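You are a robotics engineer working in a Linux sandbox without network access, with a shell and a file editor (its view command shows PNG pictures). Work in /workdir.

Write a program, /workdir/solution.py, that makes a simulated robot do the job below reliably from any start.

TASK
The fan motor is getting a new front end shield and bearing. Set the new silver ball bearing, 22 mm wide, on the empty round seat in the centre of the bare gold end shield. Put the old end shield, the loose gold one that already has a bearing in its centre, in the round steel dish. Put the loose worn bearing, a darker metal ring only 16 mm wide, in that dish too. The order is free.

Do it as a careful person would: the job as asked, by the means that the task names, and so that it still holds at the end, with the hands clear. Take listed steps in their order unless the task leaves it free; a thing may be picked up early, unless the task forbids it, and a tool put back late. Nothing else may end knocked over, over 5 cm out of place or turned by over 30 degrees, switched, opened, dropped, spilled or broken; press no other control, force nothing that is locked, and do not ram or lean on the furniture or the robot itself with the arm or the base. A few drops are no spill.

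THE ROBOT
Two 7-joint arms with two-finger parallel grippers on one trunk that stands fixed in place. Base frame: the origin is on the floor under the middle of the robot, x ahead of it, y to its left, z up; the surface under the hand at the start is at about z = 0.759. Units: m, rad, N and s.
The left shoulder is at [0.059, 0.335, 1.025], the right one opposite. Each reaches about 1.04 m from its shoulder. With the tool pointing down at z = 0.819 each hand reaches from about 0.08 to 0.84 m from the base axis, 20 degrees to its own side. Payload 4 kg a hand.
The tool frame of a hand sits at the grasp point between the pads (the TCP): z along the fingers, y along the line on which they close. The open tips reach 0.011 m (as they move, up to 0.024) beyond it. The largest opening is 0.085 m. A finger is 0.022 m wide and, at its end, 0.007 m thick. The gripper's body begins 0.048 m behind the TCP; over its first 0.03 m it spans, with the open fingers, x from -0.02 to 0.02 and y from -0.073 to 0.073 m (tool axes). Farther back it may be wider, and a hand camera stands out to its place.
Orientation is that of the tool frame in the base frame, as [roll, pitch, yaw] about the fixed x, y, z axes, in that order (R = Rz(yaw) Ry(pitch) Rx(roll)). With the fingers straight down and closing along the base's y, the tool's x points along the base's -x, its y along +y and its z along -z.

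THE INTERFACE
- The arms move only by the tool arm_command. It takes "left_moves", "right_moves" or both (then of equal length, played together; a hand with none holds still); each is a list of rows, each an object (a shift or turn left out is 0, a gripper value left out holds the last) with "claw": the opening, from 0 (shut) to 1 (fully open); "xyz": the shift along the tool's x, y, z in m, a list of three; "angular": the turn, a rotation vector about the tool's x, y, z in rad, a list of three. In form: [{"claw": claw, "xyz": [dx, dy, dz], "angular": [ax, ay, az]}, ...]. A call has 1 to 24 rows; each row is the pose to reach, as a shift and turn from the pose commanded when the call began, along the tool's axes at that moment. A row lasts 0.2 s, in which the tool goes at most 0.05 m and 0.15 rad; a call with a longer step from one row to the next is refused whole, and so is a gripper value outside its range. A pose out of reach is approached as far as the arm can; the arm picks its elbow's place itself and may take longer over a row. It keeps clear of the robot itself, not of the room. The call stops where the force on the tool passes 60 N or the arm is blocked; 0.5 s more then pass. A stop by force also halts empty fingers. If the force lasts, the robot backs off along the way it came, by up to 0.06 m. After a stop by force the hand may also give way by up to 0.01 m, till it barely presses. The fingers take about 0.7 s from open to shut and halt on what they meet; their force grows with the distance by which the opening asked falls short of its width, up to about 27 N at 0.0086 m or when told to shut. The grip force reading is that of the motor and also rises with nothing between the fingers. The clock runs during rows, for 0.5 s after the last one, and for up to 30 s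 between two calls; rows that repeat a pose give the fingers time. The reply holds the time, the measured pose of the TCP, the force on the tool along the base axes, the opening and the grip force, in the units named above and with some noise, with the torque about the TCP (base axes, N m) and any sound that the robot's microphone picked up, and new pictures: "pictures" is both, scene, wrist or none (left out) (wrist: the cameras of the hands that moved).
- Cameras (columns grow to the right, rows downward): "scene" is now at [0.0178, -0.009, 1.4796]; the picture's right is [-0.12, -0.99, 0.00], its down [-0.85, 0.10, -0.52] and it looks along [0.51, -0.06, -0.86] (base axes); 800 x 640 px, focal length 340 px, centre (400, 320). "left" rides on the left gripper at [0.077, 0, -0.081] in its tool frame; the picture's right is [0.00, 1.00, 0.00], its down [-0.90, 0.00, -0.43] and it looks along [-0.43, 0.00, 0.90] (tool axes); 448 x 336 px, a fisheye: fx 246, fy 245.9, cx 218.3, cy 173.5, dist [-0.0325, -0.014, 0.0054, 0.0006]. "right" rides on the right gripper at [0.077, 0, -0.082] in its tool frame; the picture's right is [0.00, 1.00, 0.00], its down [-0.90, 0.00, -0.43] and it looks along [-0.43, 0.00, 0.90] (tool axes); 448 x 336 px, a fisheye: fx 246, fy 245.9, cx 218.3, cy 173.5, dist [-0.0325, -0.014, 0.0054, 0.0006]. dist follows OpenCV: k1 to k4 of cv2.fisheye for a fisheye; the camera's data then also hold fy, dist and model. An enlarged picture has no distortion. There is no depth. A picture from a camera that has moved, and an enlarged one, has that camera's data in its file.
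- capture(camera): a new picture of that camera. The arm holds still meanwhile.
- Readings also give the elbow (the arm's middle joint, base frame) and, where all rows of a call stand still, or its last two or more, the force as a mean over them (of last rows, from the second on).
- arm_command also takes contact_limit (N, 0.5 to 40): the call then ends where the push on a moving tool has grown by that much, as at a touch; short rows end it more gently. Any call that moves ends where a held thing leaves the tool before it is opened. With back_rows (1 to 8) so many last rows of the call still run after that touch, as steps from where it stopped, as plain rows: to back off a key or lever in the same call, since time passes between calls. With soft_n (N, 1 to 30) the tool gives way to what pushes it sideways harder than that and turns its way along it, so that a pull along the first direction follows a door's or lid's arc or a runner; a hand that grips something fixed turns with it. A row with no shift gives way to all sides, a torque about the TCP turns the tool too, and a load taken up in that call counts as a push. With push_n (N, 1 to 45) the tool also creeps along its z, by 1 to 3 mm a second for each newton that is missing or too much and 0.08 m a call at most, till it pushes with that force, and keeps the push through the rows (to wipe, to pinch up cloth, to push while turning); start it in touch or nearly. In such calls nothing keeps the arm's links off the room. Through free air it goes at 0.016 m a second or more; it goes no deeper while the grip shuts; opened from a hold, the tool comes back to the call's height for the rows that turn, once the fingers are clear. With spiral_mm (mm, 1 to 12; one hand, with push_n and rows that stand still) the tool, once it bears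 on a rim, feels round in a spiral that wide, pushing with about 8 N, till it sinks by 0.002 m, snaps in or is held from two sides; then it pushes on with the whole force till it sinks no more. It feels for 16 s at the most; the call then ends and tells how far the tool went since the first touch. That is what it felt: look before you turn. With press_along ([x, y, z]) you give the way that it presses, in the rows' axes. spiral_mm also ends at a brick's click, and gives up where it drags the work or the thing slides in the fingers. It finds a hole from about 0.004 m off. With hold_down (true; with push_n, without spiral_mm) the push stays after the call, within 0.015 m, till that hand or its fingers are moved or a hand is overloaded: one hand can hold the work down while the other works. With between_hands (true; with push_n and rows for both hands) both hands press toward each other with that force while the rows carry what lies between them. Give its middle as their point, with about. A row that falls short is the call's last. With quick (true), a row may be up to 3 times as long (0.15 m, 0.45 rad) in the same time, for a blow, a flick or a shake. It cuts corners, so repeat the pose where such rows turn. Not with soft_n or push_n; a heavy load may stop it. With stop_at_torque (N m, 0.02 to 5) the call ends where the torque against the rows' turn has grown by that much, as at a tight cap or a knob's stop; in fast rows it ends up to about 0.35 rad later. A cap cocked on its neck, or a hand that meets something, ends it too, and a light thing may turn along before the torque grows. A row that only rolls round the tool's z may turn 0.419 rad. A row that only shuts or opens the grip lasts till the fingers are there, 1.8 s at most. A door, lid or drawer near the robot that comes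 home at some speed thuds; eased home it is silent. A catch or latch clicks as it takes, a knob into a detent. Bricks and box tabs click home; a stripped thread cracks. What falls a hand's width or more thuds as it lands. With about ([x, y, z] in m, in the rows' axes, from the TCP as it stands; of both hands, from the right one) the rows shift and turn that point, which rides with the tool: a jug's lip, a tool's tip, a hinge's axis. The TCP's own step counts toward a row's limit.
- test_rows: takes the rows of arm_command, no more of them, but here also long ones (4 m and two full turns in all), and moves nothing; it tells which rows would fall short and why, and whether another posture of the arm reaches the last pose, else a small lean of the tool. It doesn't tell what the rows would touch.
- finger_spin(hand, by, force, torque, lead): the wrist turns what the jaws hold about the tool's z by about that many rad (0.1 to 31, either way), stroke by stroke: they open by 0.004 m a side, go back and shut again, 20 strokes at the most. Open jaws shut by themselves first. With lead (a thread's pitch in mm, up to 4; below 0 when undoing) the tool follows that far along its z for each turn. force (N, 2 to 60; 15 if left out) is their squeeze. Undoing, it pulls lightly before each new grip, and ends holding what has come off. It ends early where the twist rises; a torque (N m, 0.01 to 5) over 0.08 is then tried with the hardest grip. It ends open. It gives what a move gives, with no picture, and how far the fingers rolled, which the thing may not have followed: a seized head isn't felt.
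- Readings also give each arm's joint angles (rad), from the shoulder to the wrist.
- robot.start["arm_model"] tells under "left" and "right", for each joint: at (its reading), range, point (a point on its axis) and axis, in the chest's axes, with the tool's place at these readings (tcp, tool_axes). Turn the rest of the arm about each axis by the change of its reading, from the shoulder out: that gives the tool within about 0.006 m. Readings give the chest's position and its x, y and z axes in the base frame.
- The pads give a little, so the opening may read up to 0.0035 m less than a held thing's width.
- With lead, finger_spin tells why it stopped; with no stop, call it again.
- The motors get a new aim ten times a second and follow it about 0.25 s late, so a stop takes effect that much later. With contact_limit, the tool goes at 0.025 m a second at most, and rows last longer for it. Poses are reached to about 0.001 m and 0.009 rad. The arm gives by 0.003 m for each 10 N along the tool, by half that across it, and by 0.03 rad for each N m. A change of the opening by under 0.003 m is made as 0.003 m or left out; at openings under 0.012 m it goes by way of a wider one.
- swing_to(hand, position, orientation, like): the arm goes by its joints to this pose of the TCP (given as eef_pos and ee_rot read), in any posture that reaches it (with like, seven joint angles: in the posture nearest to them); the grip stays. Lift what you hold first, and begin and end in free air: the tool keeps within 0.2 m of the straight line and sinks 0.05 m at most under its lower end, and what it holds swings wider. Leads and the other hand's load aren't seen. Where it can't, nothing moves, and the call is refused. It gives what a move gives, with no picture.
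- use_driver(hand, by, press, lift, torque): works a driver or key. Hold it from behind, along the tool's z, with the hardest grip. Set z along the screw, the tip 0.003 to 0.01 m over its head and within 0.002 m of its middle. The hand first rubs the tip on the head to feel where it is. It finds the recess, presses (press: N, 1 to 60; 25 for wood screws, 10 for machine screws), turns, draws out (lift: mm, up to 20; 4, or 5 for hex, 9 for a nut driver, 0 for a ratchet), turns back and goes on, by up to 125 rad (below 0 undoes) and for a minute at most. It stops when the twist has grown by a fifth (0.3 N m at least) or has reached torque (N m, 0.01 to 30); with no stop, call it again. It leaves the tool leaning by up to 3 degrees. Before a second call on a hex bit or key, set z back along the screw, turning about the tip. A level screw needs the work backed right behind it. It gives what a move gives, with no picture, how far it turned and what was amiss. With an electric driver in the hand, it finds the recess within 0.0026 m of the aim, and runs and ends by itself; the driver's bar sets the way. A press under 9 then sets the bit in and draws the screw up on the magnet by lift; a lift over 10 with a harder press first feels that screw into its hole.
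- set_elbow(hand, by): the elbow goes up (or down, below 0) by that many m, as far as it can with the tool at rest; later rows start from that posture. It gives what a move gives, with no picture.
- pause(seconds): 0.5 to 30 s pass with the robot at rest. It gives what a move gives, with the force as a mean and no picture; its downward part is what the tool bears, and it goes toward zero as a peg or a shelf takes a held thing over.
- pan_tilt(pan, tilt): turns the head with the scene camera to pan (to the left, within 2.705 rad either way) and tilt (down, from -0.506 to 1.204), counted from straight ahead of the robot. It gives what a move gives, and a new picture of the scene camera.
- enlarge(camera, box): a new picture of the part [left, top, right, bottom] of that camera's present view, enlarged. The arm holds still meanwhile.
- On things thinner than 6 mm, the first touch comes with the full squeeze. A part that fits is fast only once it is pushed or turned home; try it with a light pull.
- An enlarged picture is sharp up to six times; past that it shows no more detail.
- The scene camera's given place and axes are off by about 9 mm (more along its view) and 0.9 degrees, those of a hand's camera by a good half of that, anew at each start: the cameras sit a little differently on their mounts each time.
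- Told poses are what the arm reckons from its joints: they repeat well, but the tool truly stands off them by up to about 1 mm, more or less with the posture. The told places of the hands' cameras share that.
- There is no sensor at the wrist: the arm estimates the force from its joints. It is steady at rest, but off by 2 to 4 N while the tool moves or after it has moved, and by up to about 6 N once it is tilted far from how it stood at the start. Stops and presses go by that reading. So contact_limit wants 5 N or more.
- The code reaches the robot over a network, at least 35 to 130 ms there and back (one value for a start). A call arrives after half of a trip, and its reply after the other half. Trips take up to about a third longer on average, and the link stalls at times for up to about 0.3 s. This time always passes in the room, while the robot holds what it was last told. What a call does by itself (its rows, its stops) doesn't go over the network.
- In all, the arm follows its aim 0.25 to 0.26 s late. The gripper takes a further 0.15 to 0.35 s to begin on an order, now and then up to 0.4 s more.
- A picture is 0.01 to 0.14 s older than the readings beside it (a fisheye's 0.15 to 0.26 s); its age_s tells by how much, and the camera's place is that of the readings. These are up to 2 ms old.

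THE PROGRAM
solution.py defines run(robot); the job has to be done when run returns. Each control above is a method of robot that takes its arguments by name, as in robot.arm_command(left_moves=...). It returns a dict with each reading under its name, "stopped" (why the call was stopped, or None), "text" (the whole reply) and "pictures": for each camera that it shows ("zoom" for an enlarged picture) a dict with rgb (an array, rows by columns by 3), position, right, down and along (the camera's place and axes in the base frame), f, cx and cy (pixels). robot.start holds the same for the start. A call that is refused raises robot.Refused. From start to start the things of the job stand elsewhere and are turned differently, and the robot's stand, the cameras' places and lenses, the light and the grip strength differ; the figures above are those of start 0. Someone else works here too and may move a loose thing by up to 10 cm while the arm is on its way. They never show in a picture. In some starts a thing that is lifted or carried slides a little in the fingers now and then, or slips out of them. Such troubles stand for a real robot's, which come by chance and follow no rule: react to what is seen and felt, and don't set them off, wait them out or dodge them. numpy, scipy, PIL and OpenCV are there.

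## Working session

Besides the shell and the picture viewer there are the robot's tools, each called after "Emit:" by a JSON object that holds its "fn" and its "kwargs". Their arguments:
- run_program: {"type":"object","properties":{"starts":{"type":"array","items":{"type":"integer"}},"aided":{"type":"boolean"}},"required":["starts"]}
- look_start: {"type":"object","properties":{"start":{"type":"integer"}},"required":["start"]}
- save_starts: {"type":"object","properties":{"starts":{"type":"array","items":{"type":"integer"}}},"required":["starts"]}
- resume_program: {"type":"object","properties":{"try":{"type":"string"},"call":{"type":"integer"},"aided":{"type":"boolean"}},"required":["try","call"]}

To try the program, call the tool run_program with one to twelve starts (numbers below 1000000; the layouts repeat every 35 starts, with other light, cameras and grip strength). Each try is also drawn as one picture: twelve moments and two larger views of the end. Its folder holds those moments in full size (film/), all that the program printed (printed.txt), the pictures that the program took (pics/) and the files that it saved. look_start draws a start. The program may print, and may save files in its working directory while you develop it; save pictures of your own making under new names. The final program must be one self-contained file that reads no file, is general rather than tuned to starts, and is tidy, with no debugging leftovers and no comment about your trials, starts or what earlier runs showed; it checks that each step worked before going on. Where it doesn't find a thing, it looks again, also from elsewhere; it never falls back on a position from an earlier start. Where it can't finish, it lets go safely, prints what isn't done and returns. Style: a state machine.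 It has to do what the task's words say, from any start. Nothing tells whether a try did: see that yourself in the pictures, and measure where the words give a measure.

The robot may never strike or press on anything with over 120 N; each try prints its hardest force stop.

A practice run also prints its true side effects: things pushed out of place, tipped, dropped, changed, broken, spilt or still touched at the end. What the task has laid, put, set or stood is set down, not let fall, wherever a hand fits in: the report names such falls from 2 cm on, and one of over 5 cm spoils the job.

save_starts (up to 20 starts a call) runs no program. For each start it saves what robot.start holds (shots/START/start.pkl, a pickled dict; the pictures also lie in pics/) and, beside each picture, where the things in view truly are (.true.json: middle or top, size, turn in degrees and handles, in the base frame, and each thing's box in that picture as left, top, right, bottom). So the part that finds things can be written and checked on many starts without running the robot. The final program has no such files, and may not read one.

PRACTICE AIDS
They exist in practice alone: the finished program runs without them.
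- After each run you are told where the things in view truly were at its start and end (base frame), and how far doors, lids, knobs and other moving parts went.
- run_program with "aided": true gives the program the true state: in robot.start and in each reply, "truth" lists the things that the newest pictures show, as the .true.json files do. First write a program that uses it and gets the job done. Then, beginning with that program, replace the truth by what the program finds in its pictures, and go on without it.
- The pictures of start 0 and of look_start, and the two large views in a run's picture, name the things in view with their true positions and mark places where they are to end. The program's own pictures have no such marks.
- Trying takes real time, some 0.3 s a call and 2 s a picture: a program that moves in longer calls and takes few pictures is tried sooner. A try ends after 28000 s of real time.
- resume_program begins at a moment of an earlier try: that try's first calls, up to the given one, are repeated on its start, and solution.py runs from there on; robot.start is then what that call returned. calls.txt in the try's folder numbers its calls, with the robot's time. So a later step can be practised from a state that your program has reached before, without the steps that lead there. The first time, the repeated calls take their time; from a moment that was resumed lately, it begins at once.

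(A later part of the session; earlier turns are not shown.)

```bash
cd /workdir; cat /tmp/bash_jobs.1000/642cdacb08dd/rc 2>/dev/null; ps aux | grep e7 | head; echo ---; cat /tmp/a.txt; echo ---; cat /tmp/b.txt; echo; cat dev/e7.py; cat dev/ev.py
```

```text
agent     3405  0.0  0.0   4320  2608 ?        S    17:40   0:00 grep e7
---
010_start1   dish 0.86/0.00  37 |old  0.68/0.00  39 |bare 0.95/0.00  35 |new  0.76/0.75  35 |worn 0.72/0.72  37  61s
010_start3   dish 0.77/0.00   2 |old  0.71/0.00   5 |bare 1.00/0.00   5 |new  0.81/0.00   6 |worn 0.83/0.42   6  57s
010_start5   dish 0.86/0.00  16 |old  0.73/0.00  21 |bare 0.98/0.00  18 |new  0.74/0.00  21 |worn 0.77/0.64  22  49s
010_start8   dish 0.88/0.00  16 |old  0.72/0.00  14 |bare 0.99/0.48  16 |new  0.81/0.75  15 |worn 0.80/0.72  12  40s
011_start10  dish 0.84/0.00   7 |old  0.50/0.00   8 |bare 0.86/0.00   8 |new  0.78/0.75   9 |worn 0.77/0.59  10  40s
011_start12  dish 0.84/0.00  16 |old  0.69/0.00  17 |bare 0.84/0.00  16 |new  0.74/0.70  14 |worn 0.70/0.57  14  41s
011_start14  dish 0.92/0.00  12 |old  0.67/0.00  15 |bare 0.99/0.00  13 |new  0.81/0.75  15 |worn 0.79/0.68  18  55s
012_start19  dish 0.87/0.00  14 |old  0.75/0.00  19 |bare 1.00/0.42  16 |new  0.79/0.00  18 |worn 0.84/0.57  19  72s
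012_start22  dish 0.83/0.00  24 |old  0.59/0.00  31 |bare 1.00/0.00  23 |new  0.73/0.73 131!|worn 0.76/0.76  98! 48s
012_start24  dish 0.88/0.00   3 |old  0.66/0.00   7 |bare 1.00/0.00   5 |new  0.76/0.00   6 |worn 0.72/0.67   6  55s
012_start26  dish 0.88/0.00  14 |old  0.69/0.00  19 |bare 1.00/0.00  17 |new  0.80/0.74  20 |worn 0.69/0.69 106! 52s
---
010_start15  dish 0.84/0.00   4 |old  0.57/0.00   8 |bare 0.98/0.00   8 |new  0.76/0.75   9 |worn 0.81/0.48   9  61s
010_start4   dish 0.87/0.00  11 |old  0.68/0.00   8 |bare 0.95/0.00  10 |new  0.79/0.00   9 |worn 0.74/0.66   8  59s
010_start6   dish 0.82/0.00   9 |old  0.71/0.00  11 |bare 0.96/0.41   9 |new  0.81/0.43   8 |worn 0.86/0.50   9  49s
010_start9   dish 0.93/0.00  16 |old  0.70/0.00  18 |bare 1.00/0.00  17 |new  0.84/0.75  19 |worn 0.80/0.48  21  41s
011_start11  dish 0.83/0.00  13 |old  0.66/0.00  11 |bare 0.92/0.00  11 |new  0.81/0.75  10 |worn 0.89/0.68  10  41s
011_start13  dish 0.90/0.00  20 |old  0.71/0.00  19 |bare 1.00/0.00  18 |new  0.85/0.75  19 |worn 0.79/0.51  21  44s
011_start18  dish 0.86/0.00  11 |old  0.73/0.00  11 |bare 0.94/0.42  10 |new  0.78/0.75  11 |worn 0.78/0.67  13  61s
012_start21  dish 0.86/0.00  16 |old  0.72/0.00  17 |bare 1.00/0.00  14 |new  0.79/0.00  14 |worn 0.88/0.62  17  78s
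012_start23  dish 0.78/0.00  14 |old  0.66/0.00  12 |bare 1.00/0.00  11 |new  0.78/0.75  11 |worn 0.71/0.51  11  53s
012_start25  dish 0.86/0.00  25 |old  0.70/0.00  27 |bare 0.98/0.00  24 |new  0.81/0.42  25 |worn 0.79/0.66  29  54s
012_start28  dish 0.86/0.00  38 |old  0.77/0.00  37 |bare 0.99/0.00  34 |new  0.76/0.43  34 |worn 0.76/0.69  36  55s

# survey on all stored head views
exec(open('/workdir/dev/ev.py').read())
cv2.setNumThreads(1)
runs=sorted(glob.glob('runs/01[012]_*'))[int(sys.argv[1])::2]
for r in runs:
    V=[vload(r+'/v00%d.pkl'%k,handled=()) for k in (7,9)]; T={}
    for f in sorted(glob.glob(r+'/v0*.pkl'))[:14][::-1]: T.update(load(f)['truth'])
    sc=V[0][1]; sc.parts={}; out=[]; t0=time.time()
    for name in FACES:
        seen=best_first(p for v,_,d in V for p in sc.sightings(v,name,d['point'],0.22,least=0.4))
        if seen:
            top=V[0][0].onto(seen[0].top,BENCH+seen[0].shape.height); sc.note(name,replace(seen[0],position=at_height(top,BENCH),axes=np.eye(3)))
            e=1000*apart(top,foot(T[TN[name]])); wrong=[p.quality for p in seen if apart(p.top,foot(T[TN[name]]))>0.05]
            out.append('%s %.2f/%.2f %3.0f%s'%(name[:4],seen[0].quality,max(wrong,default=0),e,'!' if e>40 else ' '))
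        else: out.append(name[:4]+' MISSING!     ')
    print(r[5:].ljust(12),'|'.join(out),'%.0fs'%(time.time()-t0),flush=True)
import pickle,glob,time,sys,re
exec(open('/workdir/dev/final.py').read())
TN={NEW:'new ball bearing',WORN:'worn bearing',OLD:'front end shield',BARE:'bare end shield',DISH:'steel parts dish'}
def load(pat): return pickle.load(open(sorted(glob.glob(pat))[0],'rb'))
def foot(t): return np.array([t['centre'][0],t['centre'][1],t['foot_top_z'][0]])
def mid(t): return np.array([t['centre'][0],t['centre'][1],np.mean(t['foot_top_z'])])
def err(p,t): return np.round(1000*(p.carry(UP*p.shape.height/2)-mid(t)),1)
I=Pose(np.zeros(3))
s=pickle.load(open('/workdir/shots/0/start.pkl','rb'))
MOUNT=read_pose(s,'left').inverse()@camera_pose(s['pictures']['left'])
BOOTH0=View(s['pictures']['scene'],I)
def vload(f,handled=None,exact=None):
    d=load(f); v=View(d['pic'],I); v.camera=Pose(*d['camera']); v.clear=d['clear'].astype(np.float32)
    v.exact=d.get('exact',v.camera.position[2]<1.3) if exact is None else exact
    sc=Scene(); sc.parts={k:Part(p[0],p[1],FACES[k][p[2] if len(p)>2 else 0],p[3] if len(p)>3 else 1.0) for k,p in d['parts'].items()}
    sc.handled=set(d.get('handled',()) if handled is None else handled)
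    sc.booth=Booth(BOOTH0,d.get('back',0.86)); sc.booth.left,sc.booth.right=d.get('lr',(0.42,-0.45))
    return v,sc,d
def draw(v,p,im=None):
    if im is None:
        im=v.picture['rgb'].copy(); im[v.clear<0.5]=im[v.clear<0.5]//2+np.uint8([0,50,0])
    if p is None: return im
    tol=max(0.9,0.5*p.shape.grain*v.scale(p.position))
    uv,n,o,f,vis=v.edges_near(p,1.5*tol)
    for q,g in zip(uv,f&(abs(o)<tol)): cv2.circle(im,(int(round(q[0])),int(round(q[1]))),1,(0,255,0) if g else (255,0,0),-1)
    return im
def grid(ims,cols,size=400):
    ims=[cv2.resize(cv2.copyMakeBorder(i,0,max(i.shape[:2])-i.shape[0],0,max(i.shape[:2])-i.shape[1],0),(size,size),interpolation=cv2.INTER_AREA) for i in ims]
    while len(ims)%cols: ims.append(ims[0]*0)
    cv2.imwrite('/workdir/pics/m.png',np.vstack([np.hstack(ims[i:i+cols]) for i in range(0,len(ims),cols)])[:,:,::-1])
def show(p,name,t=None): return '%s q%.2f%s sl%.0f %s'%(np.round(p.position,4),p.quality,'B'*FACES[name].index(p.shape),np.degrees(p.slant),'' if t is None else 'err %s tilt %s'%(err(p,t),t['tilt']))
def plan(r): return 'NONE' if r is None else 'cost %.1f w %.3f open %.3f %s tilt %.0f az %.0f'%(r.cost,r.width,r.opening,np.round(r.tool.position,4),180-np.degrees(r.tool.slant),np.degrees(r.tool.yaw))
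```

```bash
cd /workdir; cat dev/p1_head.py dev/p2_vision.py
```

```text
"""Fit a fan motor's new bearing and put the old parts in the dish.

The head camera finds the parts, the left hand's camera measures them by their
edges, and the left hand moves them one by one.  A state machine runs the job;
each step is checked by sight or by touch before the next one begins.
"""
from collections import Counter
from dataclasses import dataclass, field, replace
from enum import Enum, auto
from functools import lru_cache
from itertools import product

import cv2
import numpy as np
from scipy.optimize import least_squares
from scipy.spatial.transform import Rotation

BENCH = 0.760                    # height of the cloth that the parts lie on
SEAT_HEIGHT = 0.0072             # of the seat, over the foot of an end shield
DISH_FLOOR = 0.014               # of the dish's floor, over its foot
UP = np.array([0.0, 0.0, 1.0])


# ------------------------------------------------------------------ geometry

def turn(vector):
    return Rotation.from_rotvec(vector).as_matrix()


def heading(angle):
    return np.array([np.cos(angle), np.sin(angle), 0.0])


def azimuth_of(vector):
    return np.arctan2(vector[1], vector[0])


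def wrap(angle):
    return (angle + np.pi) % (2 * np.pi) - np.pi


def apart(a, b):
    """Horizontal distance between points."""
    return np.linalg.norm((a - b)[..., :2], axis=-1)


def at_height(point, height):
    return np.array([point[0], point[1], height])


def over(value):
    """By how many millimetres a length is above zero."""
    return 1000 * max(0.0, value)


@dataclass
class Pose:
    position: np.ndarray
    axes: np.ndarray = field(default_factory=lambda: np.eye(3))

    def __matmul__(self, other):
        return replace(other, position=self.carry(other.position), axes=self.axes @ other.axes)

    def inverse(self):
        return Pose(-self.axes.T @ self.position, self.axes.T)

    def carry(self, points):
        return points @ self.axes.T + self.position

    def shifted(self, shift):
        return replace(self, position=self.position + shift)

    def raised_to(self, height):
        return replace(self, position=at_height(self.position, height))

    def step_to(self, other):
        """The shift and the turn that lead to another pose, in this one's axes."""
        step = self.inverse() @ other
        return step.position, Rotation.from_matrix(step.axes).as_rotvec()

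    @property
    def slant(self):
        return float(np.arccos(np.clip(self.axes[2, 2], -1.0, 1.0)))

    @property
    def yaw(self):
        return azimuth_of(self.axes[:, 0])


def upright(position, yaw):
    return Pose(position, np.column_stack([heading(yaw), heading(yaw + np.pi / 2), UP]))


# ----------------------------------------------------------------- the parts

FLANGE_HALF, FLANGE_CORNER = 0.0362, 0.015


def arc(radius, height, count, centre=(0.0, 0.0), start=0.0, span=2 * np.pi):
    """Points on an edge, each with the edge's direction."""
    angles = start + (np.arange(count) + 0.5) * span / count
    return np.array([[[*centre, height] + radius * heading(a), heading(a + np.pi / 2)] for a in angles])


def rings(height, *radii):
    return np.vstack([arc(radius, height, 40) for radius in radii])


def fourfold(*edges):
    return np.vstack([np.vstack(edges) @ turn(UP * k * np.pi / 2) for k in range(4)])


def flange(height):
    """The rounded square rim of an end shield, and its four screw holes."""
    side = [[[FLANGE_HALF, s / 1000, height], [0.0, 1.0, 0.0]] for s in (-20, -17, -14, -11, 11, 14, 17, 20)]
    corner = arc(FLANGE_CORNER, height, 12, (FLANGE_HALF - FLANGE_CORNER,) * 2, span=np.pi / 2)
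    return fourfold(side, corner, arc(0.00185, height, 12, (0.0279, 0.0279)))


def dome():
    """The slots and holes in the back of an end shield."""
    slot = [arc(radius, height, 7, start=-0.25, span=0.5) for radius, height in ((0.0229, 0.023), (0.0279, 0.022))]
    return np.vstack([fourfold(*slot, arc(0.0014, 0.0227, 6, (0.0182, 0.0182))), arc(0.0039, 0.022, 16)])


@dataclass(frozen=True, eq=False)
class Shape:
    """A round thing with one of its faces up."""
    edges: np.ndarray            # by which it is known in a picture
    grain: float                 # the size of the detail by which it is searched for
    height: float
    girth: tuple                 # outer radius at the foot and at the top
    bore: tuple = (-1.0, -1.0)   # inner radius likewise, of a hollow thing
    floor: tuple = ((0.0,), (0.0,))  # radii inside it, and the heights of its floor there
    depths: tuple = ()           # under its top, to which the fingers may take it
    square: bool = False

    @property
    def radius(self):
        return float(np.hypot(*self.edges[:, 0, :2].T).max())


@dataclass
class Part(Pose):
    """A thing at a pose, with the origin in the middle of its foot."""
    shape: Shape = None
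    quality: float = 0.0         # the share of its edges that showed in a picture

    @classmethod
    def under(cls, shape, top, axes):
        return cls(top - axes[:, 2] * shape.height, axes, shape)

    @property
    def top(self):
        return self.carry(UP * self.shape.height)

    def outline(self):
        """Its edge points and their directions."""
        return self.carry(self.shape.edges[:, 0]), self.shape.edges[:, 1] @ self.axes.T

    def hull(self):
        return self.carry(np.vstack([self.shape.edges[::2, 0], arc(self.shape.girth[0], 0.0, 24)[:, 0]]))

    def clearance(self, points):
        """How far the nearest of some points is from its wall; below 0 inside that."""
        shape, local = self.shape, self.inverse().carry(points)
        radius, z = np.hypot(local[:, 0], local[:, 1]), local[:, 2]
        outside = radius - np.interp(z, (0.0, shape.height), shape.girth)
        if shape.square:
            beyond = np.maximum(abs(local[:, :2]) - (FLANGE_HALF - FLANGE_CORNER), 0.0)
            outside = np.hypot(*beyond.T) - FLANGE_CORNER
        inside = np.interp(z, (0.0, shape.height), shape.bore) - radius
        return float(np.maximum(np.maximum(outside, inside), z - shape.height).min())

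    def ground(self, points):
        """The height of its floor under each point that is inside it, else the bench's."""
        radius = apart(points, self.position)
        return np.where(radius < self.shape.bore[0], self.position[2] + np.interp(radius, *self.shape.floor), BENCH)


STEEL_DISH = Shape(np.vstack([arc(0.0743, 0.042, 120), arc(0.0627, DISH_FLOOR, 60)]), grain=0.0018, height=0.042,
                   girth=(0.066, 0.077), bore=(0.057, 0.071), floor=((0.0,), (DISH_FLOOR,)))
SHIELD = Shape(flange(0.023), grain=0.0008, height=0.024, girth=(0.035, 0.035), bore=(0.032, 0.032), square=True,
               floor=((0.003, 0.004, 0.016, 0.017), (SEAT_HEIGHT, 0.0082, 0.0082, 0.003)), depths=(0.013, 0.009))
SHIELD_BACK = Shape(np.vstack([flange(0.001), dome()]), grain=0.0008, height=0.024, girth=(0.035, 0.035),
                    square=True, depths=(0.018, 0.014))
BEARING = Shape(rings(0.007, 0.00392, 0.0058, 0.00911, 0.01065), grain=0.0004, height=0.007,
                girth=(0.011, 0.011), depths=(0.0045, 0.0037, 0.003, 0.0023))
BEARING_BACK = replace(BEARING, edges=np.vstack([rings(0.007, 0.00392, 0.00915), rings(0.006, 0.011)]))
RING = Shape(np.vstack([arc(0.00395, 0.006, 30), arc(0.00795, 0.006, 60)]), grain=0.0004, height=0.006,
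             girth=(0.008, 0.008), depths=(0.0042, 0.0035, 0.0028, 0.0021))

NEW, WORN, OLD, BARE, DISH = "new bearing", "worn bearing", "old end shield", "bare end shield", "dish"
FACES = {DISH: (STEEL_DISH,), OLD: (SHIELD, SHIELD_BACK), BARE: (SHIELD,), NEW: (BEARING, BEARING_BACK), WORN: (RING,)}
DESTINATION = {WORN: DISH, OLD: DISH, NEW: BARE}


# -------------------------------------------------------------------- vision

FLAT = (np.eye(3),)
SEEN = 0.6                       # the share of a part's edges that has to show in a close view
WELL_SEEN = 0.78                 # and the share with which no other pose has to be tried


def pixels(camera, local):
    """Where points in a camera's own axes show in its picture."""
    x, y, z = np.moveaxis(local, -1, 0)
    scale = 1.0 / np.maximum(z, 1e-3)
    if camera.get("model") == "fisheye":
        radius = np.hypot(x, y) + 1e-9
        angle = np.arctan2(radius, z)
        scale = angle * np.polyval([*camera["dist"][::-1], 1.0], angle ** 2) / radius
    return np.stack([camera["cx"] + camera["f"] * x * scale,
                     camera["cy"] + camera.get("fy", camera["f"]) * y * scale], -1)


def camera_pose(picture):
    axes = np.column_stack([picture["right"], picture["down"], picture["along"]])
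    return Pose(np.array(picture["position"], float), Rotation.from_matrix(axes).as_matrix())


def sample(image, uv):
    uv = uv.astype(np.float32)
    return cv2.remap(image, uv[..., 0], uv[..., 1], cv2.INTER_LINEAR)


def best_first(parts):
    return sorted(parts, key=lambda part: -part.quality)


class View:
    """A picture, with the means to find parts in it by their edges."""

    def __init__(self, picture, correction, blockers=(), exact=False):
        self.picture = picture
        self.camera = camera_pose(picture) @ correction
        self.exact = exact       # whether the camera's place is known well
        self.image = cv2.GaussianBlur(picture["rgb"].astype(np.float32), (0, 0), 0.9)
        self.gx = cv2.Sobel(self.image, -1, 1, 0) / 8
        self.gy = cv2.Sobel(self.image, -1, 0, 1) / 8
        self.noise = max(0.5, float(np.percentile(np.hypot(self.gx, self.gy).sum(2) / 1.7, 30)))
        self.clear = np.zeros(self.image.shape[:2], np.float32)
        self.clear[3:-3, 3:-3] = 1.0
        for corners in blockers:
            hull = cv2.convexHull(np.clip(self.project(corners), -2e4, 2e4).astype(np.int32))
            cv2.fillConvexPoly(self.clear, hull, 0.0)

    def project(self, points):
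        return pixels(self.picture, (points - self.camera.position) @ self.camera.axes)

    def scale(self, point):
        """Pixels to the metre at a point."""
        return self.picture["f"] / max(0.02, (point - self.camera.position) @ self.camera.axes[:, 2])

    def onto(self, points, height):
        """Follow the lines of sight through points to a level plane."""
        rays = points - self.camera.position
        return self.camera.position + rays * ((height - self.camera.position[2]) / rays[..., 2:])

    def edge_field(self, grid, step):
        """The edges in a plan view: the cosine and the sine of twice their direction."""
        uv = self.project(grid)
        plan = sample(cv2.GaussianBlur(self.image, (0, 0), 0.3 * step * self.scale(grid.mean((0, 1)))), uv)
        gx, gy = cv2.Sobel(plan, -1, 1, 0), cv2.Sobel(plan, -1, 0, 1)
        lines = cv2.Canny(gx.astype(np.int16), gy.astype(np.int16), 15, 40, L2gradient=True) / np.float32(255)
        weight = lines * cv2.erode(sample(self.clear, uv), np.ones((5, 5))) / ((gx * gx + gy * gy).sum(2) + 1)
        return [2.5 * cv2.GaussianBlur(part.sum(2) * weight, (0, 0), 1.0) for part in (gy * gy - gx * gx, -2 * gx * gy)]

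    def propose(self, shape, top, span, attitudes, count):
        """The poses, with the top near a point, at which the picture's edges run most like the shape's."""
        step, rim = shape.grain, int(1.2 * shape.radius / shape.grain)
        ticks = np.arange(-int(span / step) - rim, int(span / step) + rim + 1) * step
        grid = np.stack(np.broadcast_arrays(top[0] + ticks, top[1] + ticks[:, None], top[2]), -1)
        cosine, sine = self.edge_field(grid, step)
        scores = []
        for axes in attitudes:
            points, directions = Part.under(shape, top, axes).outline()
            flat = self.onto(points, top[2])
            along = (self.onto(points + 1e-4 * directions, top[2]) - flat) @ [1, 1j, 0]
            cells = np.clip(np.round((flat - top)[:, :2] / step).astype(int) + rim, 0, 2 * rim)
            kernel = np.zeros((2 * rim + 1,) * 2, complex)
            np.add.at(kernel, (cells[:, 1], cells[:, 0]), (along / abs(along)) ** 2 / len(cells))
            score = cv2.filter2D(cosine, -1, kernel.real) + cv2.filter2D(sine, -1, kernel.imag)
            scores.append(score[rim:-rim, rim:-rim])
        best, which = np.max(scores, 0), np.argmax(scores, 0)
        parts = []
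        while len(parts) < count and best.max() > 0.12:
            row, column = np.unravel_index(best.argmax(), best.shape)
            parts.append(Part.under(shape, grid[row + rim, column + rim], attitudes[which[row, column]]))
            cv2.circle(best, (int(column), int(row)), rim // 2, -1.0, -1)
        return parts

    def edges_near(self, part, window):
        """For each edge point: its pixel, its normal, and how far along that an edge lies."""
        points, directions = part.outline()
        uv = self.project(points)
        normal = (self.project(points + 1e-4 * directions) - uv)[:, ::-1] * [1, -1]
        normal /= np.linalg.norm(normal, axis=1, keepdims=True) + 1e-12
        offsets = np.arange(-int(2 * window) - 1, int(2 * window) + 2) / 2
        track = uv[:, None] + offsets[:, None] * normal[:, None]
        gx, gy = sample(self.gx, track), sample(self.gy, track)
        nx, ny = normal[:, 0, None, None], normal[:, 1, None, None]
        across = np.linalg.norm(gx * nx + gy * ny, axis=2)
        askew = np.linalg.norm(gx * ny - gy * nx, axis=2)
        left, here, right = across[:, :-2], across[:, 1:-1], across[:, 2:]
        edge = (here >= left) & (here >= right) & (here > 2 * self.noise) & (here > 2 * askew[:, 1:-1])
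        pick = np.arange(len(uv)), (edge * here * (1 - 0.5 * (offsets[1:-1] / window) ** 2)).argmax(1)
        bend = np.minimum(left[pick] - 2 * here[pick] + right[pick], -1e-6)
        offset = offsets[1:-1][pick[1]] + np.clip(0.25 * (left[pick] - right[pick]) / bend, -0.5, 0.5)
        visible = sample(self.clear, uv[None])[0] > 0.9
        return uv, normal, offset, edge[pick] & visible, visible

    def fit(self, start, slack):
        """Draw a part onto the edges; slack is the leeway of its height and of its slant."""
        shape, change = start.shape, np.zeros(6)
        tolerance = max(0.9, 0.5 * shape.grain * self.scale(start.position))
        stiffness = 1.0 / np.array([0.1, 0.1, slack[0], slack[1], slack[1], 1.0 if shape.square else 1e-3])

        def posed(values):
            return Part.under(shape, start.top + values[:3], start.axes @ turn(values[3:]))

        for width in (5, 4, 3, 2, 2, 1.5, 1, 1):
            uv, normal, offset, found, _ = self.edges_near(posed(change), width * tolerance)
            slopes = np.column_stack([((self.project(posed(change + step).outline()[0]) - uv) * normal).sum(1) / 1e-5
                                      for step in np.eye(6) * 1e-5])
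            step = np.zeros(6)
            for _ in range(4):
                weight = found / (tolerance ** 2 + ((offset - slopes @ step) * 4 / width) ** 2)
                step = np.linalg.solve((slopes.T * weight) @ slopes + np.diag(stiffness ** 2),
                                       (slopes.T * weight) @ offset - stiffness ** 2 * change)
            change += step
        _, _, offset, found, visible = self.edges_near(posed(change), 1.5 * tolerance)
        quality = (found & (abs(offset) < tolerance)).sum() / max(visible.sum(), 0.5 * len(visible))
        return replace(posed(change), quality=quality)

    def find(self, shape, top, span, attitudes=FLAT, slack=(0.005, 0.05), count=1):
        """Parts of a shape with their top near a point, the best first."""
        if shape.square:
            attitudes = [axes @ turn(UP * a) for axes in attitudes for a in np.arange(15) * np.pi / 30]
        return best_first(self.fit(guess, slack) for guess in self.propose(shape, top, span, attitudes, count))

    def find_leaning(self, shape, place, span, slant):
        """Parts of a shape that lean by about an angle, any way that shows their face."""
        top = place + UP * (shape.girth[0] * np.sin(slant) + shape.height * np.cos(slant))
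        sight = (self.camera.position - top) / np.linalg.norm(self.camera.position - top)
        ways = np.linspace(0, 2 * np.pi, int(6 + 20 * np.sin(slant)), endpoint=False)
        attitudes = [axes for axes in (turn(slant * heading(way)) for way in ways) if axes[:, 2] @ sight > 0.25]
        if not attitudes:
            return []
        coarse = replace(shape, grain=max(shape.grain, shape.radius / 25))
        return [self.fit(replace(part, shape=shape), (0.01, 0.1))
                for part in self.find(coarse, top, span, attitudes, (0.015, 0.2), count=2)]

    def shows(self, shape, top):
        return any(part.quality > 0.55 for part in self.find(shape, top, 0.005))


def mount_correction(sightings):
    """How the hand camera truly sits on its mount, where the bearing's top then is, and the misfit.

    Each sighting is a told pose of the camera with the top of the new bearing in its axes.
    """
    def misfit(values):
        correction = Pose(values[:3], turn(values[3:6]))
        gaps = [(camera @ correction).carry(point) - values[6:] for camera, point in sightings]
        sunk = values[8] - BENCH - BEARING.height
        return np.concatenate([values[:3] / [0.004, 0.004, 0.012], values[3:6] / 0.008,
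                               [sunk / 0.0005], np.ravel(gaps) / 0.0002])

    camera, point = sightings[-1]
    best = least_squares(misfit, np.concatenate([np.zeros(6), camera.carry(point)]), x_scale=1e-3)
    return Pose(best.x[:3], turn(best.x[3:6])), best.x[6:], 0.0002 * float(np.sqrt(np.mean(best.fun[7:] ** 2)))


class Booth:
    """The room there is to work in, from a picture of the head camera."""
    CELL = 0.004
    XS, YS = np.arange(0.3, 1.1, CELL), np.arange(-0.7, 0.7, CELL)

    def __init__(self, view, back):
        uv = view.project(np.stack(np.broadcast_arrays(self.XS[:, None], self.YS, BENCH), -1))
        _, green, blue = np.moveaxis(sample(view.image, uv), -1, 0)
        wall = (blue > 1.8 * green) & (green < 0.3 * np.percentile(green, 80))
        walled = self.YS[wall[(self.XS > 0.65) & (self.XS < 0.9)].mean(0) > 0.6]
        self.left = walled[walled > 0.1].min(initial=0.45)
        self.right = walled[walled < -0.1].max(initial=-0.45)
        self.back = back         # behind it, tall things may stand
        self.busy = (sample(np.hypot(view.gx, view.gy).max(2), uv) > 7).astype(np.float32)

    def across(self, share):
        return self.left + share * (self.right - self.left)

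    def clutter(self, points, radius):
        """The share of the bench within a radius of each point that isn't plain cloth."""
        cells = np.stack([points[..., 1] - self.YS[0], points[..., 0] - self.XS[0]], -1) / self.CELL
        return sample(cv2.GaussianBlur(self.busy, (0, 0), 0.6 * radius / self.CELL), cells)

    def crowding(self, points):
        """A cost for points that come near the walls or the things at the back."""
        low = points[points[:, 2] < BENCH + 0.2]
        room = min(self.left - points[:, 1].max(), points[:, 1].min() - self.right)
        return over(0.03 - room) + 0.4 * over(low[:, 0].max(initial=0.0) - self.back)
```

```bash
cd /workdir; cat dev/p3_hand.py dev/p4_arm.py
```

```text
# ---------------------------------------------------------- the hand's shape

FULL_OPENING = 0.085
PAD_HALF = 0.0105                # half the width of a fingertip
SHOULDER = np.array([0.059, 0.335, 1.025])
UPPER_ARM, FOREARM, HAND = 0.421, 0.314, 0.31


def tip_reach(opening):
    """How far beyond the TCP the fingertips are; they swing out on links as they shut."""
    return -0.0329 + np.sqrt(0.057 ** 2 - (opening / 2 - 0.006) ** 2)


def block(*sections):
    """Points on a bar with the given cross-sections (z, x from, x to, y from, y to)."""
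    rows = np.vstack([np.linspace(a, b, 2 + int(abs(b[0] - a[0]) / 0.005))
                      for a, b in zip(sections, sections[1:])])
    shares = np.linspace(0, 1, 5)
    return np.array([[x0 + u * (x1 - x0), y0 + v * (y1 - y0), z] for z, x0, x1, y0, y1 in rows
                     for u in shares for v in shares[::2] if u in (0, 1) or v in (0, 1)])


def hand_parts(opening):
    """The convex parts of the gripper as points in the tool frame; the camera comes last."""
    tip, face = tip_reach(opening), opening / 2
    finger = [
        block((tip, -PAD_HALF, PAD_HALF, face, face + 0.0075), (tip - 0.038, -0.011, 0.011, face, face + 0.0075)),
        block((tip - 0.016, -0.007, 0.007, face + 0.007, face + 0.013),
              (tip - 0.040, -0.0135, 0.0135, face + 0.002, face + 0.024),
              (tip - 0.055, -0.0135, 0.0135, face + 0.002, face + 0.031)),
        block((tip - 0.039, -0.02, 0.02, face + 0.001, face + 0.014), (-0.078, -0.02, 0.02, 0.007, 0.02)),
        block((tip - 0.05, -0.012, 0.012, face + 0.018, face + 0.031), (-0.085, -0.012, 0.012, 0.045, 0.068)),
    ]
    body = block((-0.072, -0.03, 0.03, -0.04, 0.04), (-0.14, -0.04, 0.04, -0.04, 0.04))
    camera = block((-0.066, 0.06, 0.095, -0.02, 0.02), (-0.11, 0.04, 0.105, -0.02, 0.02))
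    return finger + [part * [1, -1, 1] for part in finger] + [body, camera]


@lru_cache(maxsize=None)
def hand_points(opening):
    return np.vstack(hand_parts(opening))


def fingertips(width, opening):
    """Points on the ends of the fingers as they go from an opening to a width."""
    return np.array([[x, side * y, tip_reach(width)] for x in (-PAD_HALF, 0.0, PAD_HALF) for side in (-1, 1)
                     for y in np.linspace(width / 2, opening / 2 + 0.0075, 3)])


def tool_axes(azimuth, tilt):
    """Fingers down, leaning forward by tilt along the azimuth, with the camera in front."""
    return Rotation.from_euler("xyz", [np.pi, -tilt, azimuth]).as_matrix()


def outward(point):
    """The azimuth in which the arm reaches out to a point."""
    return azimuth_of(point - SHOULDER)


def strain(tool):
    """A cost for an arm that is stretched out, here or a little higher, or has its wrist straight."""
    wrist = tool.carry(-UP * HAND) - SHOULDER
    reach = np.linalg.norm(wrist)
    stretch = max(reach, np.linalg.norm(wrist + 0.06 * UP)) - 0.965 * (UPPER_ARM + FOREARM)
    sag = np.arccos(np.clip((reach ** 2 + FOREARM ** 2 - UPPER_ARM ** 2) / (2 * reach * FOREARM), -1, 1))
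    forearm = np.arccos(-wrist[2] / reach) - sag
    fingers = np.arctan2(tool.axes[:, 2] @ heading(azimuth_of(wrist)), -tool.axes[2, 2])
    return 2 * over(stretch) + 15 * max(0.0, 0.25 - (forearm - fingers))


# ----------------------------------------------------------------- the robot

class Missing(Exception):
    """A part isn't where it was looked for."""


class Dropped(Exception):
    """The part has left the fingers."""


class Blocked(Exception):
    """The arm has met something, or can't get to a pose."""


def read_pose(reply, hand):
    return Pose(np.array(reply[hand + "_eef_pos"]), Rotation.from_euler("xyz", reply[hand + "_ee_rot"]).as_matrix())


def path_through(start, waypoints, stride):
    poses = []
    for here, there in zip((start, *waypoints), waypoints):
        shift, spin = here.step_to(there)
        count = int(np.ceil(max(np.linalg.norm(shift) / stride, np.linalg.norm(spin) / 0.1, 1.0)))
        poses += [here @ Pose(shift * k / count, turn(spin * k / count)) for k in range(1, count + 1)]
    return poses


def rows_for(start, poses, **extra):
    return [{"xyz": shift.tolist(), "angular": spin.tolist(), **extra}
            for shift, spin in map(start.step_to, poses)]


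class Rig:
    """The left arm with its gripper, and the cameras of that hand and of the head."""
    PARKED = Pose(np.array([0.37, 0.42, 1.02]), tool_axes(0.0, 0.26))
    POSTURE = [-0.2, 0.0, 0.0, 1.9, 0.0, 0.9, 0.0]

    def __init__(self, robot):
        self.robot = robot
        self.holding = 0.0       # the width of the part in the fingers
        self.read(robot.start)
        self.aim = self.pose     # of the last move
        self.lenses = dict(robot.start["pictures"])
        self.mount = self.pose.inverse() @ camera_pose(self.lenses["left"])
        self.corrections = {"left": Pose(np.zeros(3)), "scene": Pose(np.zeros(3))}
        self.calibrated = False

    def read(self, reply):
        self.pose, self.width = read_pose(reply, "left"), reply["left_width"]
        if self.holding and (self.width < 0.5 * self.holding or "left the tool" in (reply.get("stopped") or "")):
            self.holding = 0.0
            raise Dropped
        return reply

    def make_ready(self):
        """Draw both hands back from the booth, and turn the left one's camera to the front."""
        right = read_pose(self.robot.start, "right")
        aside = [replace(right, position=np.array(place))
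                 for place in ([0.32, right.position[1], 1.08], [0.30, -0.42, 1.05])]
        self.read(self.robot.arm_command(right_moves=rows_for(right, path_through(right, aside, 0.04)[:24])))
        self.move(replace(self.pose, position=np.array([0.33, self.pose.position[1], 1.05])), opening=FULL_OPENING)
        angles = Rotation.from_matrix(self.PARKED.axes).as_euler("xyz")
        self.read(self.robot.swing_to(hand="left", position=self.PARKED.position.tolist(),
                                      orientation=angles.tolist(), like=self.POSTURE))

    def move(self, *waypoints, stride=0.03, opening=None, touch=None):
        """Go through waypoints.  With touch, stop at that force and tell whether it came."""
        start, poses, self.aim = self.pose, path_through(self.pose, waypoints, stride), waypoints[-1]
        claw = {} if opening is None else {"claw": min(1.0, opening / FULL_OPENING)}
        guard = {} if touch is None else {"contact_limit": touch}
        while poses:
            batch, poses = poses[:24], poses[24:]
            if self.read(self.robot.arm_command(left_moves=rows_for(start, batch, **claw), **guard))["stopped"]:
                if touch is None:
                    raise Blocked
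                return True
            start = batch[-1]
        return False

    def settle(self, target):
        """Take out the error that a move has left."""
        for _ in range(3):
            if np.linalg.norm(target.position - self.pose.position) < 0.0007:
                return
            self.move(target)
        if np.linalg.norm(target.position - self.pose.position) > 0.003:
            raise Blocked

    def grip(self, opening):
        self.read(self.robot.arm_command(left_moves=[{"claw": min(1.0, opening / FULL_OPENING)}] * 3))

    def overview(self, pan):
        """Turn the head to the bench and take its whole picture."""
        self.lenses["scene"] = self.read(self.robot.pan_tilt(pan=pan, tilt=0.82))["pictures"]["scene"]
        return View(self.lenses["scene"], self.corrections["scene"])

    def view(self, camera, point, radius, blockers=()):
        """A picture of a camera, enlarged to a radius round a point."""
        self.read(self.robot.pause(seconds=0.5))
        lens, correction = self.lenses[camera], self.corrections[camera]
        eye = (self.pose @ self.mount if camera == "left" else camera_pose(lens)) @ correction
        local = eye.inverse().carry(point)
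        size = np.array(lens["rgb"].shape[1::-1])
        half = max(lens["f"] * radius / np.linalg.norm(local), size[0] / 12)
        if 2 * half > size.min():
            picture = self.robot.capture(camera=camera)["pictures"][camera]
        else:
            middle = np.clip(pixels(lens, local), half, size - half)
            box = [int(edge) for edge in (*(middle - half), *(middle + half))]
            picture = self.robot.enlarge(camera=camera, box=box)["pictures"]["zoom"]
        if camera == "left":
            blockers = [*blockers, *(self.pose.carry(part) for part in hand_parts(self.width)[:-1])]
        return View(picture, correction, blockers, exact=camera == "left" and self.calibrated)
```

```bash
cd /workdir; cat dev/p5_scene.py
```

```text
# ------------------------------------------------------------- what is known

LEDGES = (0.0, SEAT_HEIGHT, DISH_FLOOR, SHIELD.height, STEEL_DISH.height)  # where a part may lie, over the bench
ANY_HEIGHT = (-0.024, -0.012, 0.0, 0.012, 0.024)  # and seem to lie, to a camera whose place isn't known well
SLANTS = (0.25, 0.5, 0.75, 1.0, 1.57)


class Scene:
    """The booth and the parts as they were last seen."""

    def __init__(self):
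        self.booth = None
        self.parts = {}
        self.handled = set()     # parts that the hand has been at; they may lie any way

    def note(self, name, part):
        self.parts[name] = part
        if name not in self.handled:
            self.booth.back = max(self.booth.back, part.position[0] + 0.02)

    def others(self, name):
        return [part for other, part in self.parts.items() if other != name]

    def is_near(self, name, point, distance):
        return name in self.parts and apart(point, self.parts[name].position) < distance

    def ground(self, name, points):
        """The height of the floor that a part would have under it at each point."""
        hosts = [host for host in self.others(name) if host.shape.bore[0] > FACES[name][0].girth[0]]
        return np.max([np.full(points.shape[:-1], BENCH), *(host.ground(points) for host in hosts)], axis=0)

    def clearance(self, name, points):
        """How far some points are from all parts but one."""
        return min((part.clearance(points) for part in self.others(name) if apart(points[0], part.position) < 0.25),
                   default=1.0)

    def at_rest(self, view, name, part):
        """The part lying flat on what is under it, unless the picture speaks against that."""
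        top = view.onto(part.top, self.ground(name, part.position) + part.shape.height)
        flat = view.fit(Part.under(part.shape, top, upright(top, part.yaw).axes), (1e-5, 1e-4))
        return flat if flat.quality > part.quality - 0.1 else part

    def could_be(self, view, name, part):
        """Tell a part from those that look like it."""
        if name in (OLD, BARE):
            if self.handled & {OLD, NEW} and self.is_near(BARE if name == OLD else OLD, part.position, 0.03):
                return False
            if part.shape is SHIELD_BACK or part.slant > 0.15 or (name == BARE and NEW in self.handled):
                return name == OLD and OLD in self.handled or name == BARE and part.slant <= 0.15
            return view.shows(BEARING, part.carry(UP * BEARING.height)) == (name == OLD)
        if name in (NEW, WORN):
            if self.is_near(OLD, part.position, 0.005) and OLD in self.handled:
                return False
            if name not in self.handled and view.shows(SHIELD, part.position + UP * SHIELD.height):
                return False
            return all(view.fit(Part.under(rival, part.top, part.axes), (0.002, 0.02)).quality < part.quality
                       for rival in FACES[WORN if name == NEW else NEW])
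        return True

    def candidates(self, view, name, place, span, thorough):
        """Batches of what might be a part near a place, the likelier ways to lie first."""
        handled, last = name in self.handled, self.parts.get(name)
        faces = FACES[name] if handled else FACES[name][:1]
        rises = ANY_HEIGHT if not view.exact else LEDGES if handled else (0.0,)
        if last is not None and last.slant > 0.1:
            yield view.find(last.shape, last.top, span, (last.axes,), (0.01, 0.1))
        yield [part for shape, rise in product(faces, rises) for part in
               view.find(shape, at_height(place, BENCH + rise + shape.height), span, count=2 + int(span / 0.05))]
        for slant in SLANTS if handled and thorough else ():
            yield [part for shape, rise in product(faces, (0.0, DISH_FLOOR))
                   for part in view.find_leaning(shape, at_height(place, BENCH + rise), span, slant)]

    def sightings(self, view, name, place, span, least=SEEN, thorough=True):
        """Where a picture shows a part within a span of a place, the best first."""
        kept = []
        for batch in self.candidates(view, name, place, span, thorough):
            rested = [self.at_rest(view, name, part) for part in batch if part.quality > 0.8 * least]
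            pool, kept = best_first(kept + rested), []
            for part in pool:
                if (part.quality > least and all(apart(part.top, other.top) > part.shape.radius for other in kept)
                        and self.could_be(view, name, part)):
                    kept.append(part)
            if kept and kept[0].quality > WELL_SEEN:
                break
        return kept

    def is_in_place(self, name):
        part, host = self.parts[name], self.parts[DESTINATION[name]]
        offset = apart(part.position, host.position)
        if abs(part.position[2] - host.ground(host.position)) > 0.004 or part.slant > 0.1:
            return False
        if name == NEW:
            return offset < 0.0015
        if name == OLD:
            return offset < 0.032 and not self.is_near(WORN, part.position, 0.036)
        leaves_room = offset > 0.027 or self.is_near(OLD, host.position, 0.032)
        return offset < 0.047 and leaves_room


# --------------------------------------------------------------------- plans

HOPELESS = 1000.0                # the cost of a pose that the hand can't take


@dataclass
class Stance:
    """How the hand stands to take or to leave a part."""
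    tool: Pose
    width: float                 # of what comes between the fingers
    opening: float
    cost: float


def cheapest(stances, *surcharges):
    """The stance that costs least; a surcharge is worked out only while it can matter."""
    best = None
    for stance in sorted(stances, key=lambda stance: stance.cost):
        for surcharge in surcharges:
            if best is None or stance.cost < min(best.cost, HOPELESS):
                stance.cost += surcharge(stance)
        if best is None or stance.cost < best.cost:
            best = stance
    return best


@lru_cache(maxsize=None)
def holds(shape):
    """Stances in a part's own frame: across the whole of it or, with an open shield, astride its wall."""
    spares = ((0.015, 0.0), (0.010, 5.0)) if shape.square else ((0.014, 0.0), (0.008, 3.0), (0.005, 7.0))
    grips = [(0.0, 2 * shape.girth[0], spare, cost) for spare, cost in spares]
    if shape is SHIELD:
        grips += [(side, 0.005, 0.018, 15.0) for side in (-0.033, 0.033)]
    part, stances = Part(np.zeros(3), shape=shape), []
    for tilt, shift, (rank, depth), (side, width, spare, cost) in product(
            np.arange(-0.32, 1.0, 0.06), (-0.008, -0.005, 0.0, 0.005, 0.008), enumerate(shape.depths), grips):
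        # The end of the pads passes the part's middle at the depth, with that shift from their own middle.
        axes = tool_axes(0.0, tilt)
        tool = Pose(np.array([0.0, side, shape.height - depth]) - axes @ [shift, 0.0, tip_reach(width)], axes)
        lowest = tool.carry(fingertips(width, width))[:, 2].min()
        if part.clearance(tool.carry(hand_points(width + spare))) > 0.002 and (side == 0.0 or lowest > 0.007):
            cost += 2 * rank + 6 * abs(tilt - 0.2) + 200 * abs(shift + depth * np.sin(tilt) / 2)
            stances.append(Stance(tool, width, width + spare, cost))
    return stances


class Planner:
    """Chooses poses and paths for the hand from what is known."""

    def __init__(self, scene):
        self.scene = scene
        self.failures = []       # tool poses that didn't work

    def awkwardness(self, name, tool, points):
        """A cost for holding the tool at a pose, with the points that ride on it."""
        points = tool.carry(points)
        gap = min(self.scene.clearance(name, points), points[:, 2].min() - BENCH + 0.008)
        wrist = tool.carry(-UP * HAND) + np.outer([-1, 1], [0.0, 0.05, 0.0])
        repeats = sum(np.linalg.norm(shift) < 0.005 and np.linalg.norm(spin) < 0.25
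                      for shift, spin in map(tool.step_to, self.failures))
        return (2 * over(0.006 - gap) + 10 * over(0.001 - gap) + HOPELESS * (gap < -0.0015) + 10 * repeats
                + self.scene.booth.crowding(np.vstack([points, wrist])))

    def headroom(self, name, stance):
        """How high the fingertips are over the floor."""
        tips = stance.tool.carry(fingertips(stance.width, stance.opening))
        return float((tips[:, 2] - self.scene.ground(name, tips)).min())

    def vantage(self, point, mount, distance, side=0.0, tilt=0.45):
        """A pose from which the hand's camera looks at a point."""
        stances = []
        for swing, lean in product((0.0, -0.3, 0.3, -0.6, 0.6), np.arange(0.15, 1.0, 0.05)):
            axes = tool_axes(outward(point) + side + swing, lean)
            tool = Pose(point - axes @ mount.carry(UP * distance), axes)
            stances.append(Stance(tool, 0.0, FULL_OPENING, strain(tool) + 8 * abs(swing) + 10 * abs(lean - tilt)))
        return cheapest(stances, lambda stance: self.awkwardness(None, stance.tool, hand_points(FULL_OPENING))).tool

    def grasp(self, name):
        """The best way to take a part that also lets the hand set it down at its destination, if there is one."""
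        part, spot = self.scene.parts[name], min(self.spots(name), key=lambda spot: spot[1])[0]
        straight = outward(part.position) - part.yaw
        swings = wrap(np.arange(4) * np.pi / 2 - straight) if part.shape.square else np.arange(-9, 10) * 0.2
        stances = []
        for hold in holds(part.shape):
            end = replace(hold, tool=upright(spot, outward(spot)) @ hold.tool)
            cost = hold.cost + 0.5 * (min(strain(end.tool), 60.0) + 3 * over(0.001 - self.headroom(name, end)))
            cost += 0.5 * min(self.awkwardness(name, end.tool, hand_points(hold.width + 0.006)), 60.0)
            stances += [replace(hold, tool=part @ upright(np.zeros(3), straight + swing) @ hold.tool,
                                cost=cost + 5 * abs(swing)) for swing in swings if abs(swing) < 2.0]
        best = cheapest(stances, lambda stance: strain(stance.tool) + HOPELESS * (strain(stance.tool) > 40),
                        lambda stance: 15 * over(0.001 - self.headroom(name, stance)),
                        lambda stance: self.awkwardness(name, stance.tool, hand_points(stance.opening)))
        return best if best.cost < HOPELESS else None

    def spots(self, name):
        """Places for a part at its destination, each with a cost."""
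        host = self.scene.parts[DESTINATION[name]]
        middle = at_height(host.position, host.ground(host.position))
        if name == NEW:
            return [(middle, 0.0)]
        # The bearing goes to the far side of the dish, and leaves the near side to the shield.
        mate, offset, radii = ((OLD, 0.038, (0.03, 0.038, 0.043)) if name == WORN else
                               (WORN, -0.012, (0.004, 0.012, 0.019)))
        wanted = middle + offset * heading(outward(middle))
        spots = [middle + radius * heading(outward(middle) + k * np.pi / 8) for radius in radii for k in range(16)]
        return [(spot, 100 * apart(spot, wanted) + 100 * self.scene.is_near(mate, spot, 0.044)) for spot in spots]

    def free_spots(self, name, origin):
        """Places where a part can be laid aside, each with a cost; best where it was taken from."""
        offsets = np.arange(-8, 9) * 0.02
        spots = at_height(origin, BENCH) + [[x, y, 0.0] for x, y in product(offsets, offsets)]
        reach = FACES[name][0].radius + 0.02
        costs = 10 + 100 * self.scene.booth.clutter(spots[None], reach)[0] + 30 * apart(spots, origin)
        for other in self.scene.others(name):
            costs += 200 * (apart(spots, other.position) < other.shape.radius + reach)
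        return [(at_height(origin, self.scene.ground(name, origin)), 0.0), *zip(spots, costs)]

    def release(self, name, held, width, spots):
        """The best way to set a held part down flat on one of some spots."""
        hold, load = held.inverse(), held.hull()
        stances = [Stance(upright(spot, outward(spot) + swing - hold.yaw) @ hold, width, round(width + spare, 4),
                          cost + 5 * abs(swing) + 5 * (spare < 0.01))
                   for (spot, cost), swing, spare in product(spots, (0.0, -0.3, 0.3, -0.6, 0.6), (0.010, 0.005))]
        best = cheapest(stances, lambda stance: strain(stance.tool),
                        lambda stance: self.awkwardness(name, stance.tool, np.vstack([hand_points(stance.opening), load])))
        return replace(best, tool=best.tool.shifted(UP * max(0.0, -self.headroom(name, best))))

    def way_out(self, name, stance, held):
        """The direction in which a part is best lifted: straight up, or back along the fingers."""
        points = stance.tool.carry(np.vstack([hand_points(stance.width), held.hull()]))
        return max((UP, stance.tool.axes[:, 2] / stance.tool.axes[2, 2]), key=lambda way: min(
            0.005, *(self.scene.clearance(name, points + way * rise) for rise in np.arange(1, 10) * 0.005)))

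    def level(self, name, path):
        """The height for a carried part's foot: just over the things along a path."""
        reach = FACES[name][0].radius + 0.03
        tops = [other.top[2] for other in self.scene.others(name)
                if apart(path, other.position).min() < other.shape.radius + reach]
        return max([BENCH + SHIELD.height, *tops]) + 0.013

    def route(self, name, start, end):
        """A path for a carried part: over plain cloth where it can, and into the dish from the robot's side."""
        shares = np.linspace(0.0, 1.0, 41)
        bows = np.array(list(product(np.linspace(-0.3, 0.3, 13), *[np.linspace(-0.12, 0.12, 7)] * 2)))
        sways = bows @ np.sin(np.pi * np.outer([1, 2, 3], shares))
        paths = start + shares[:, None] * (end - start) + sways[..., None] * np.cross(UP, end - start)
        radius = FACES[name][0].radius + 0.015
        risk = 1.0 + 8 * self.scene.booth.clutter(paths, radius)
        risk += 200 * np.maximum(0.0, paths[..., 0] - max(start[0], end[0]))
        for other in self.scene.others(name):
            distance = apart(paths, other.position)
            nearness = np.clip((other.shape.radius + radius + 0.02 - distance) / 0.03, 0.0, 1.0)
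            if other.shape is STEEL_DISH:
                behind = (paths - other.position) @ heading(outward(other.position)) / (distance + 1e-9)
                nearness *= (distance > 0.06) * (1 + behind)
            risk += 8 * nearness
        return paths[(risk[:, 1:] * apart(paths[:, 1:], paths[:, :-1])).sum(1).argmin()]
```

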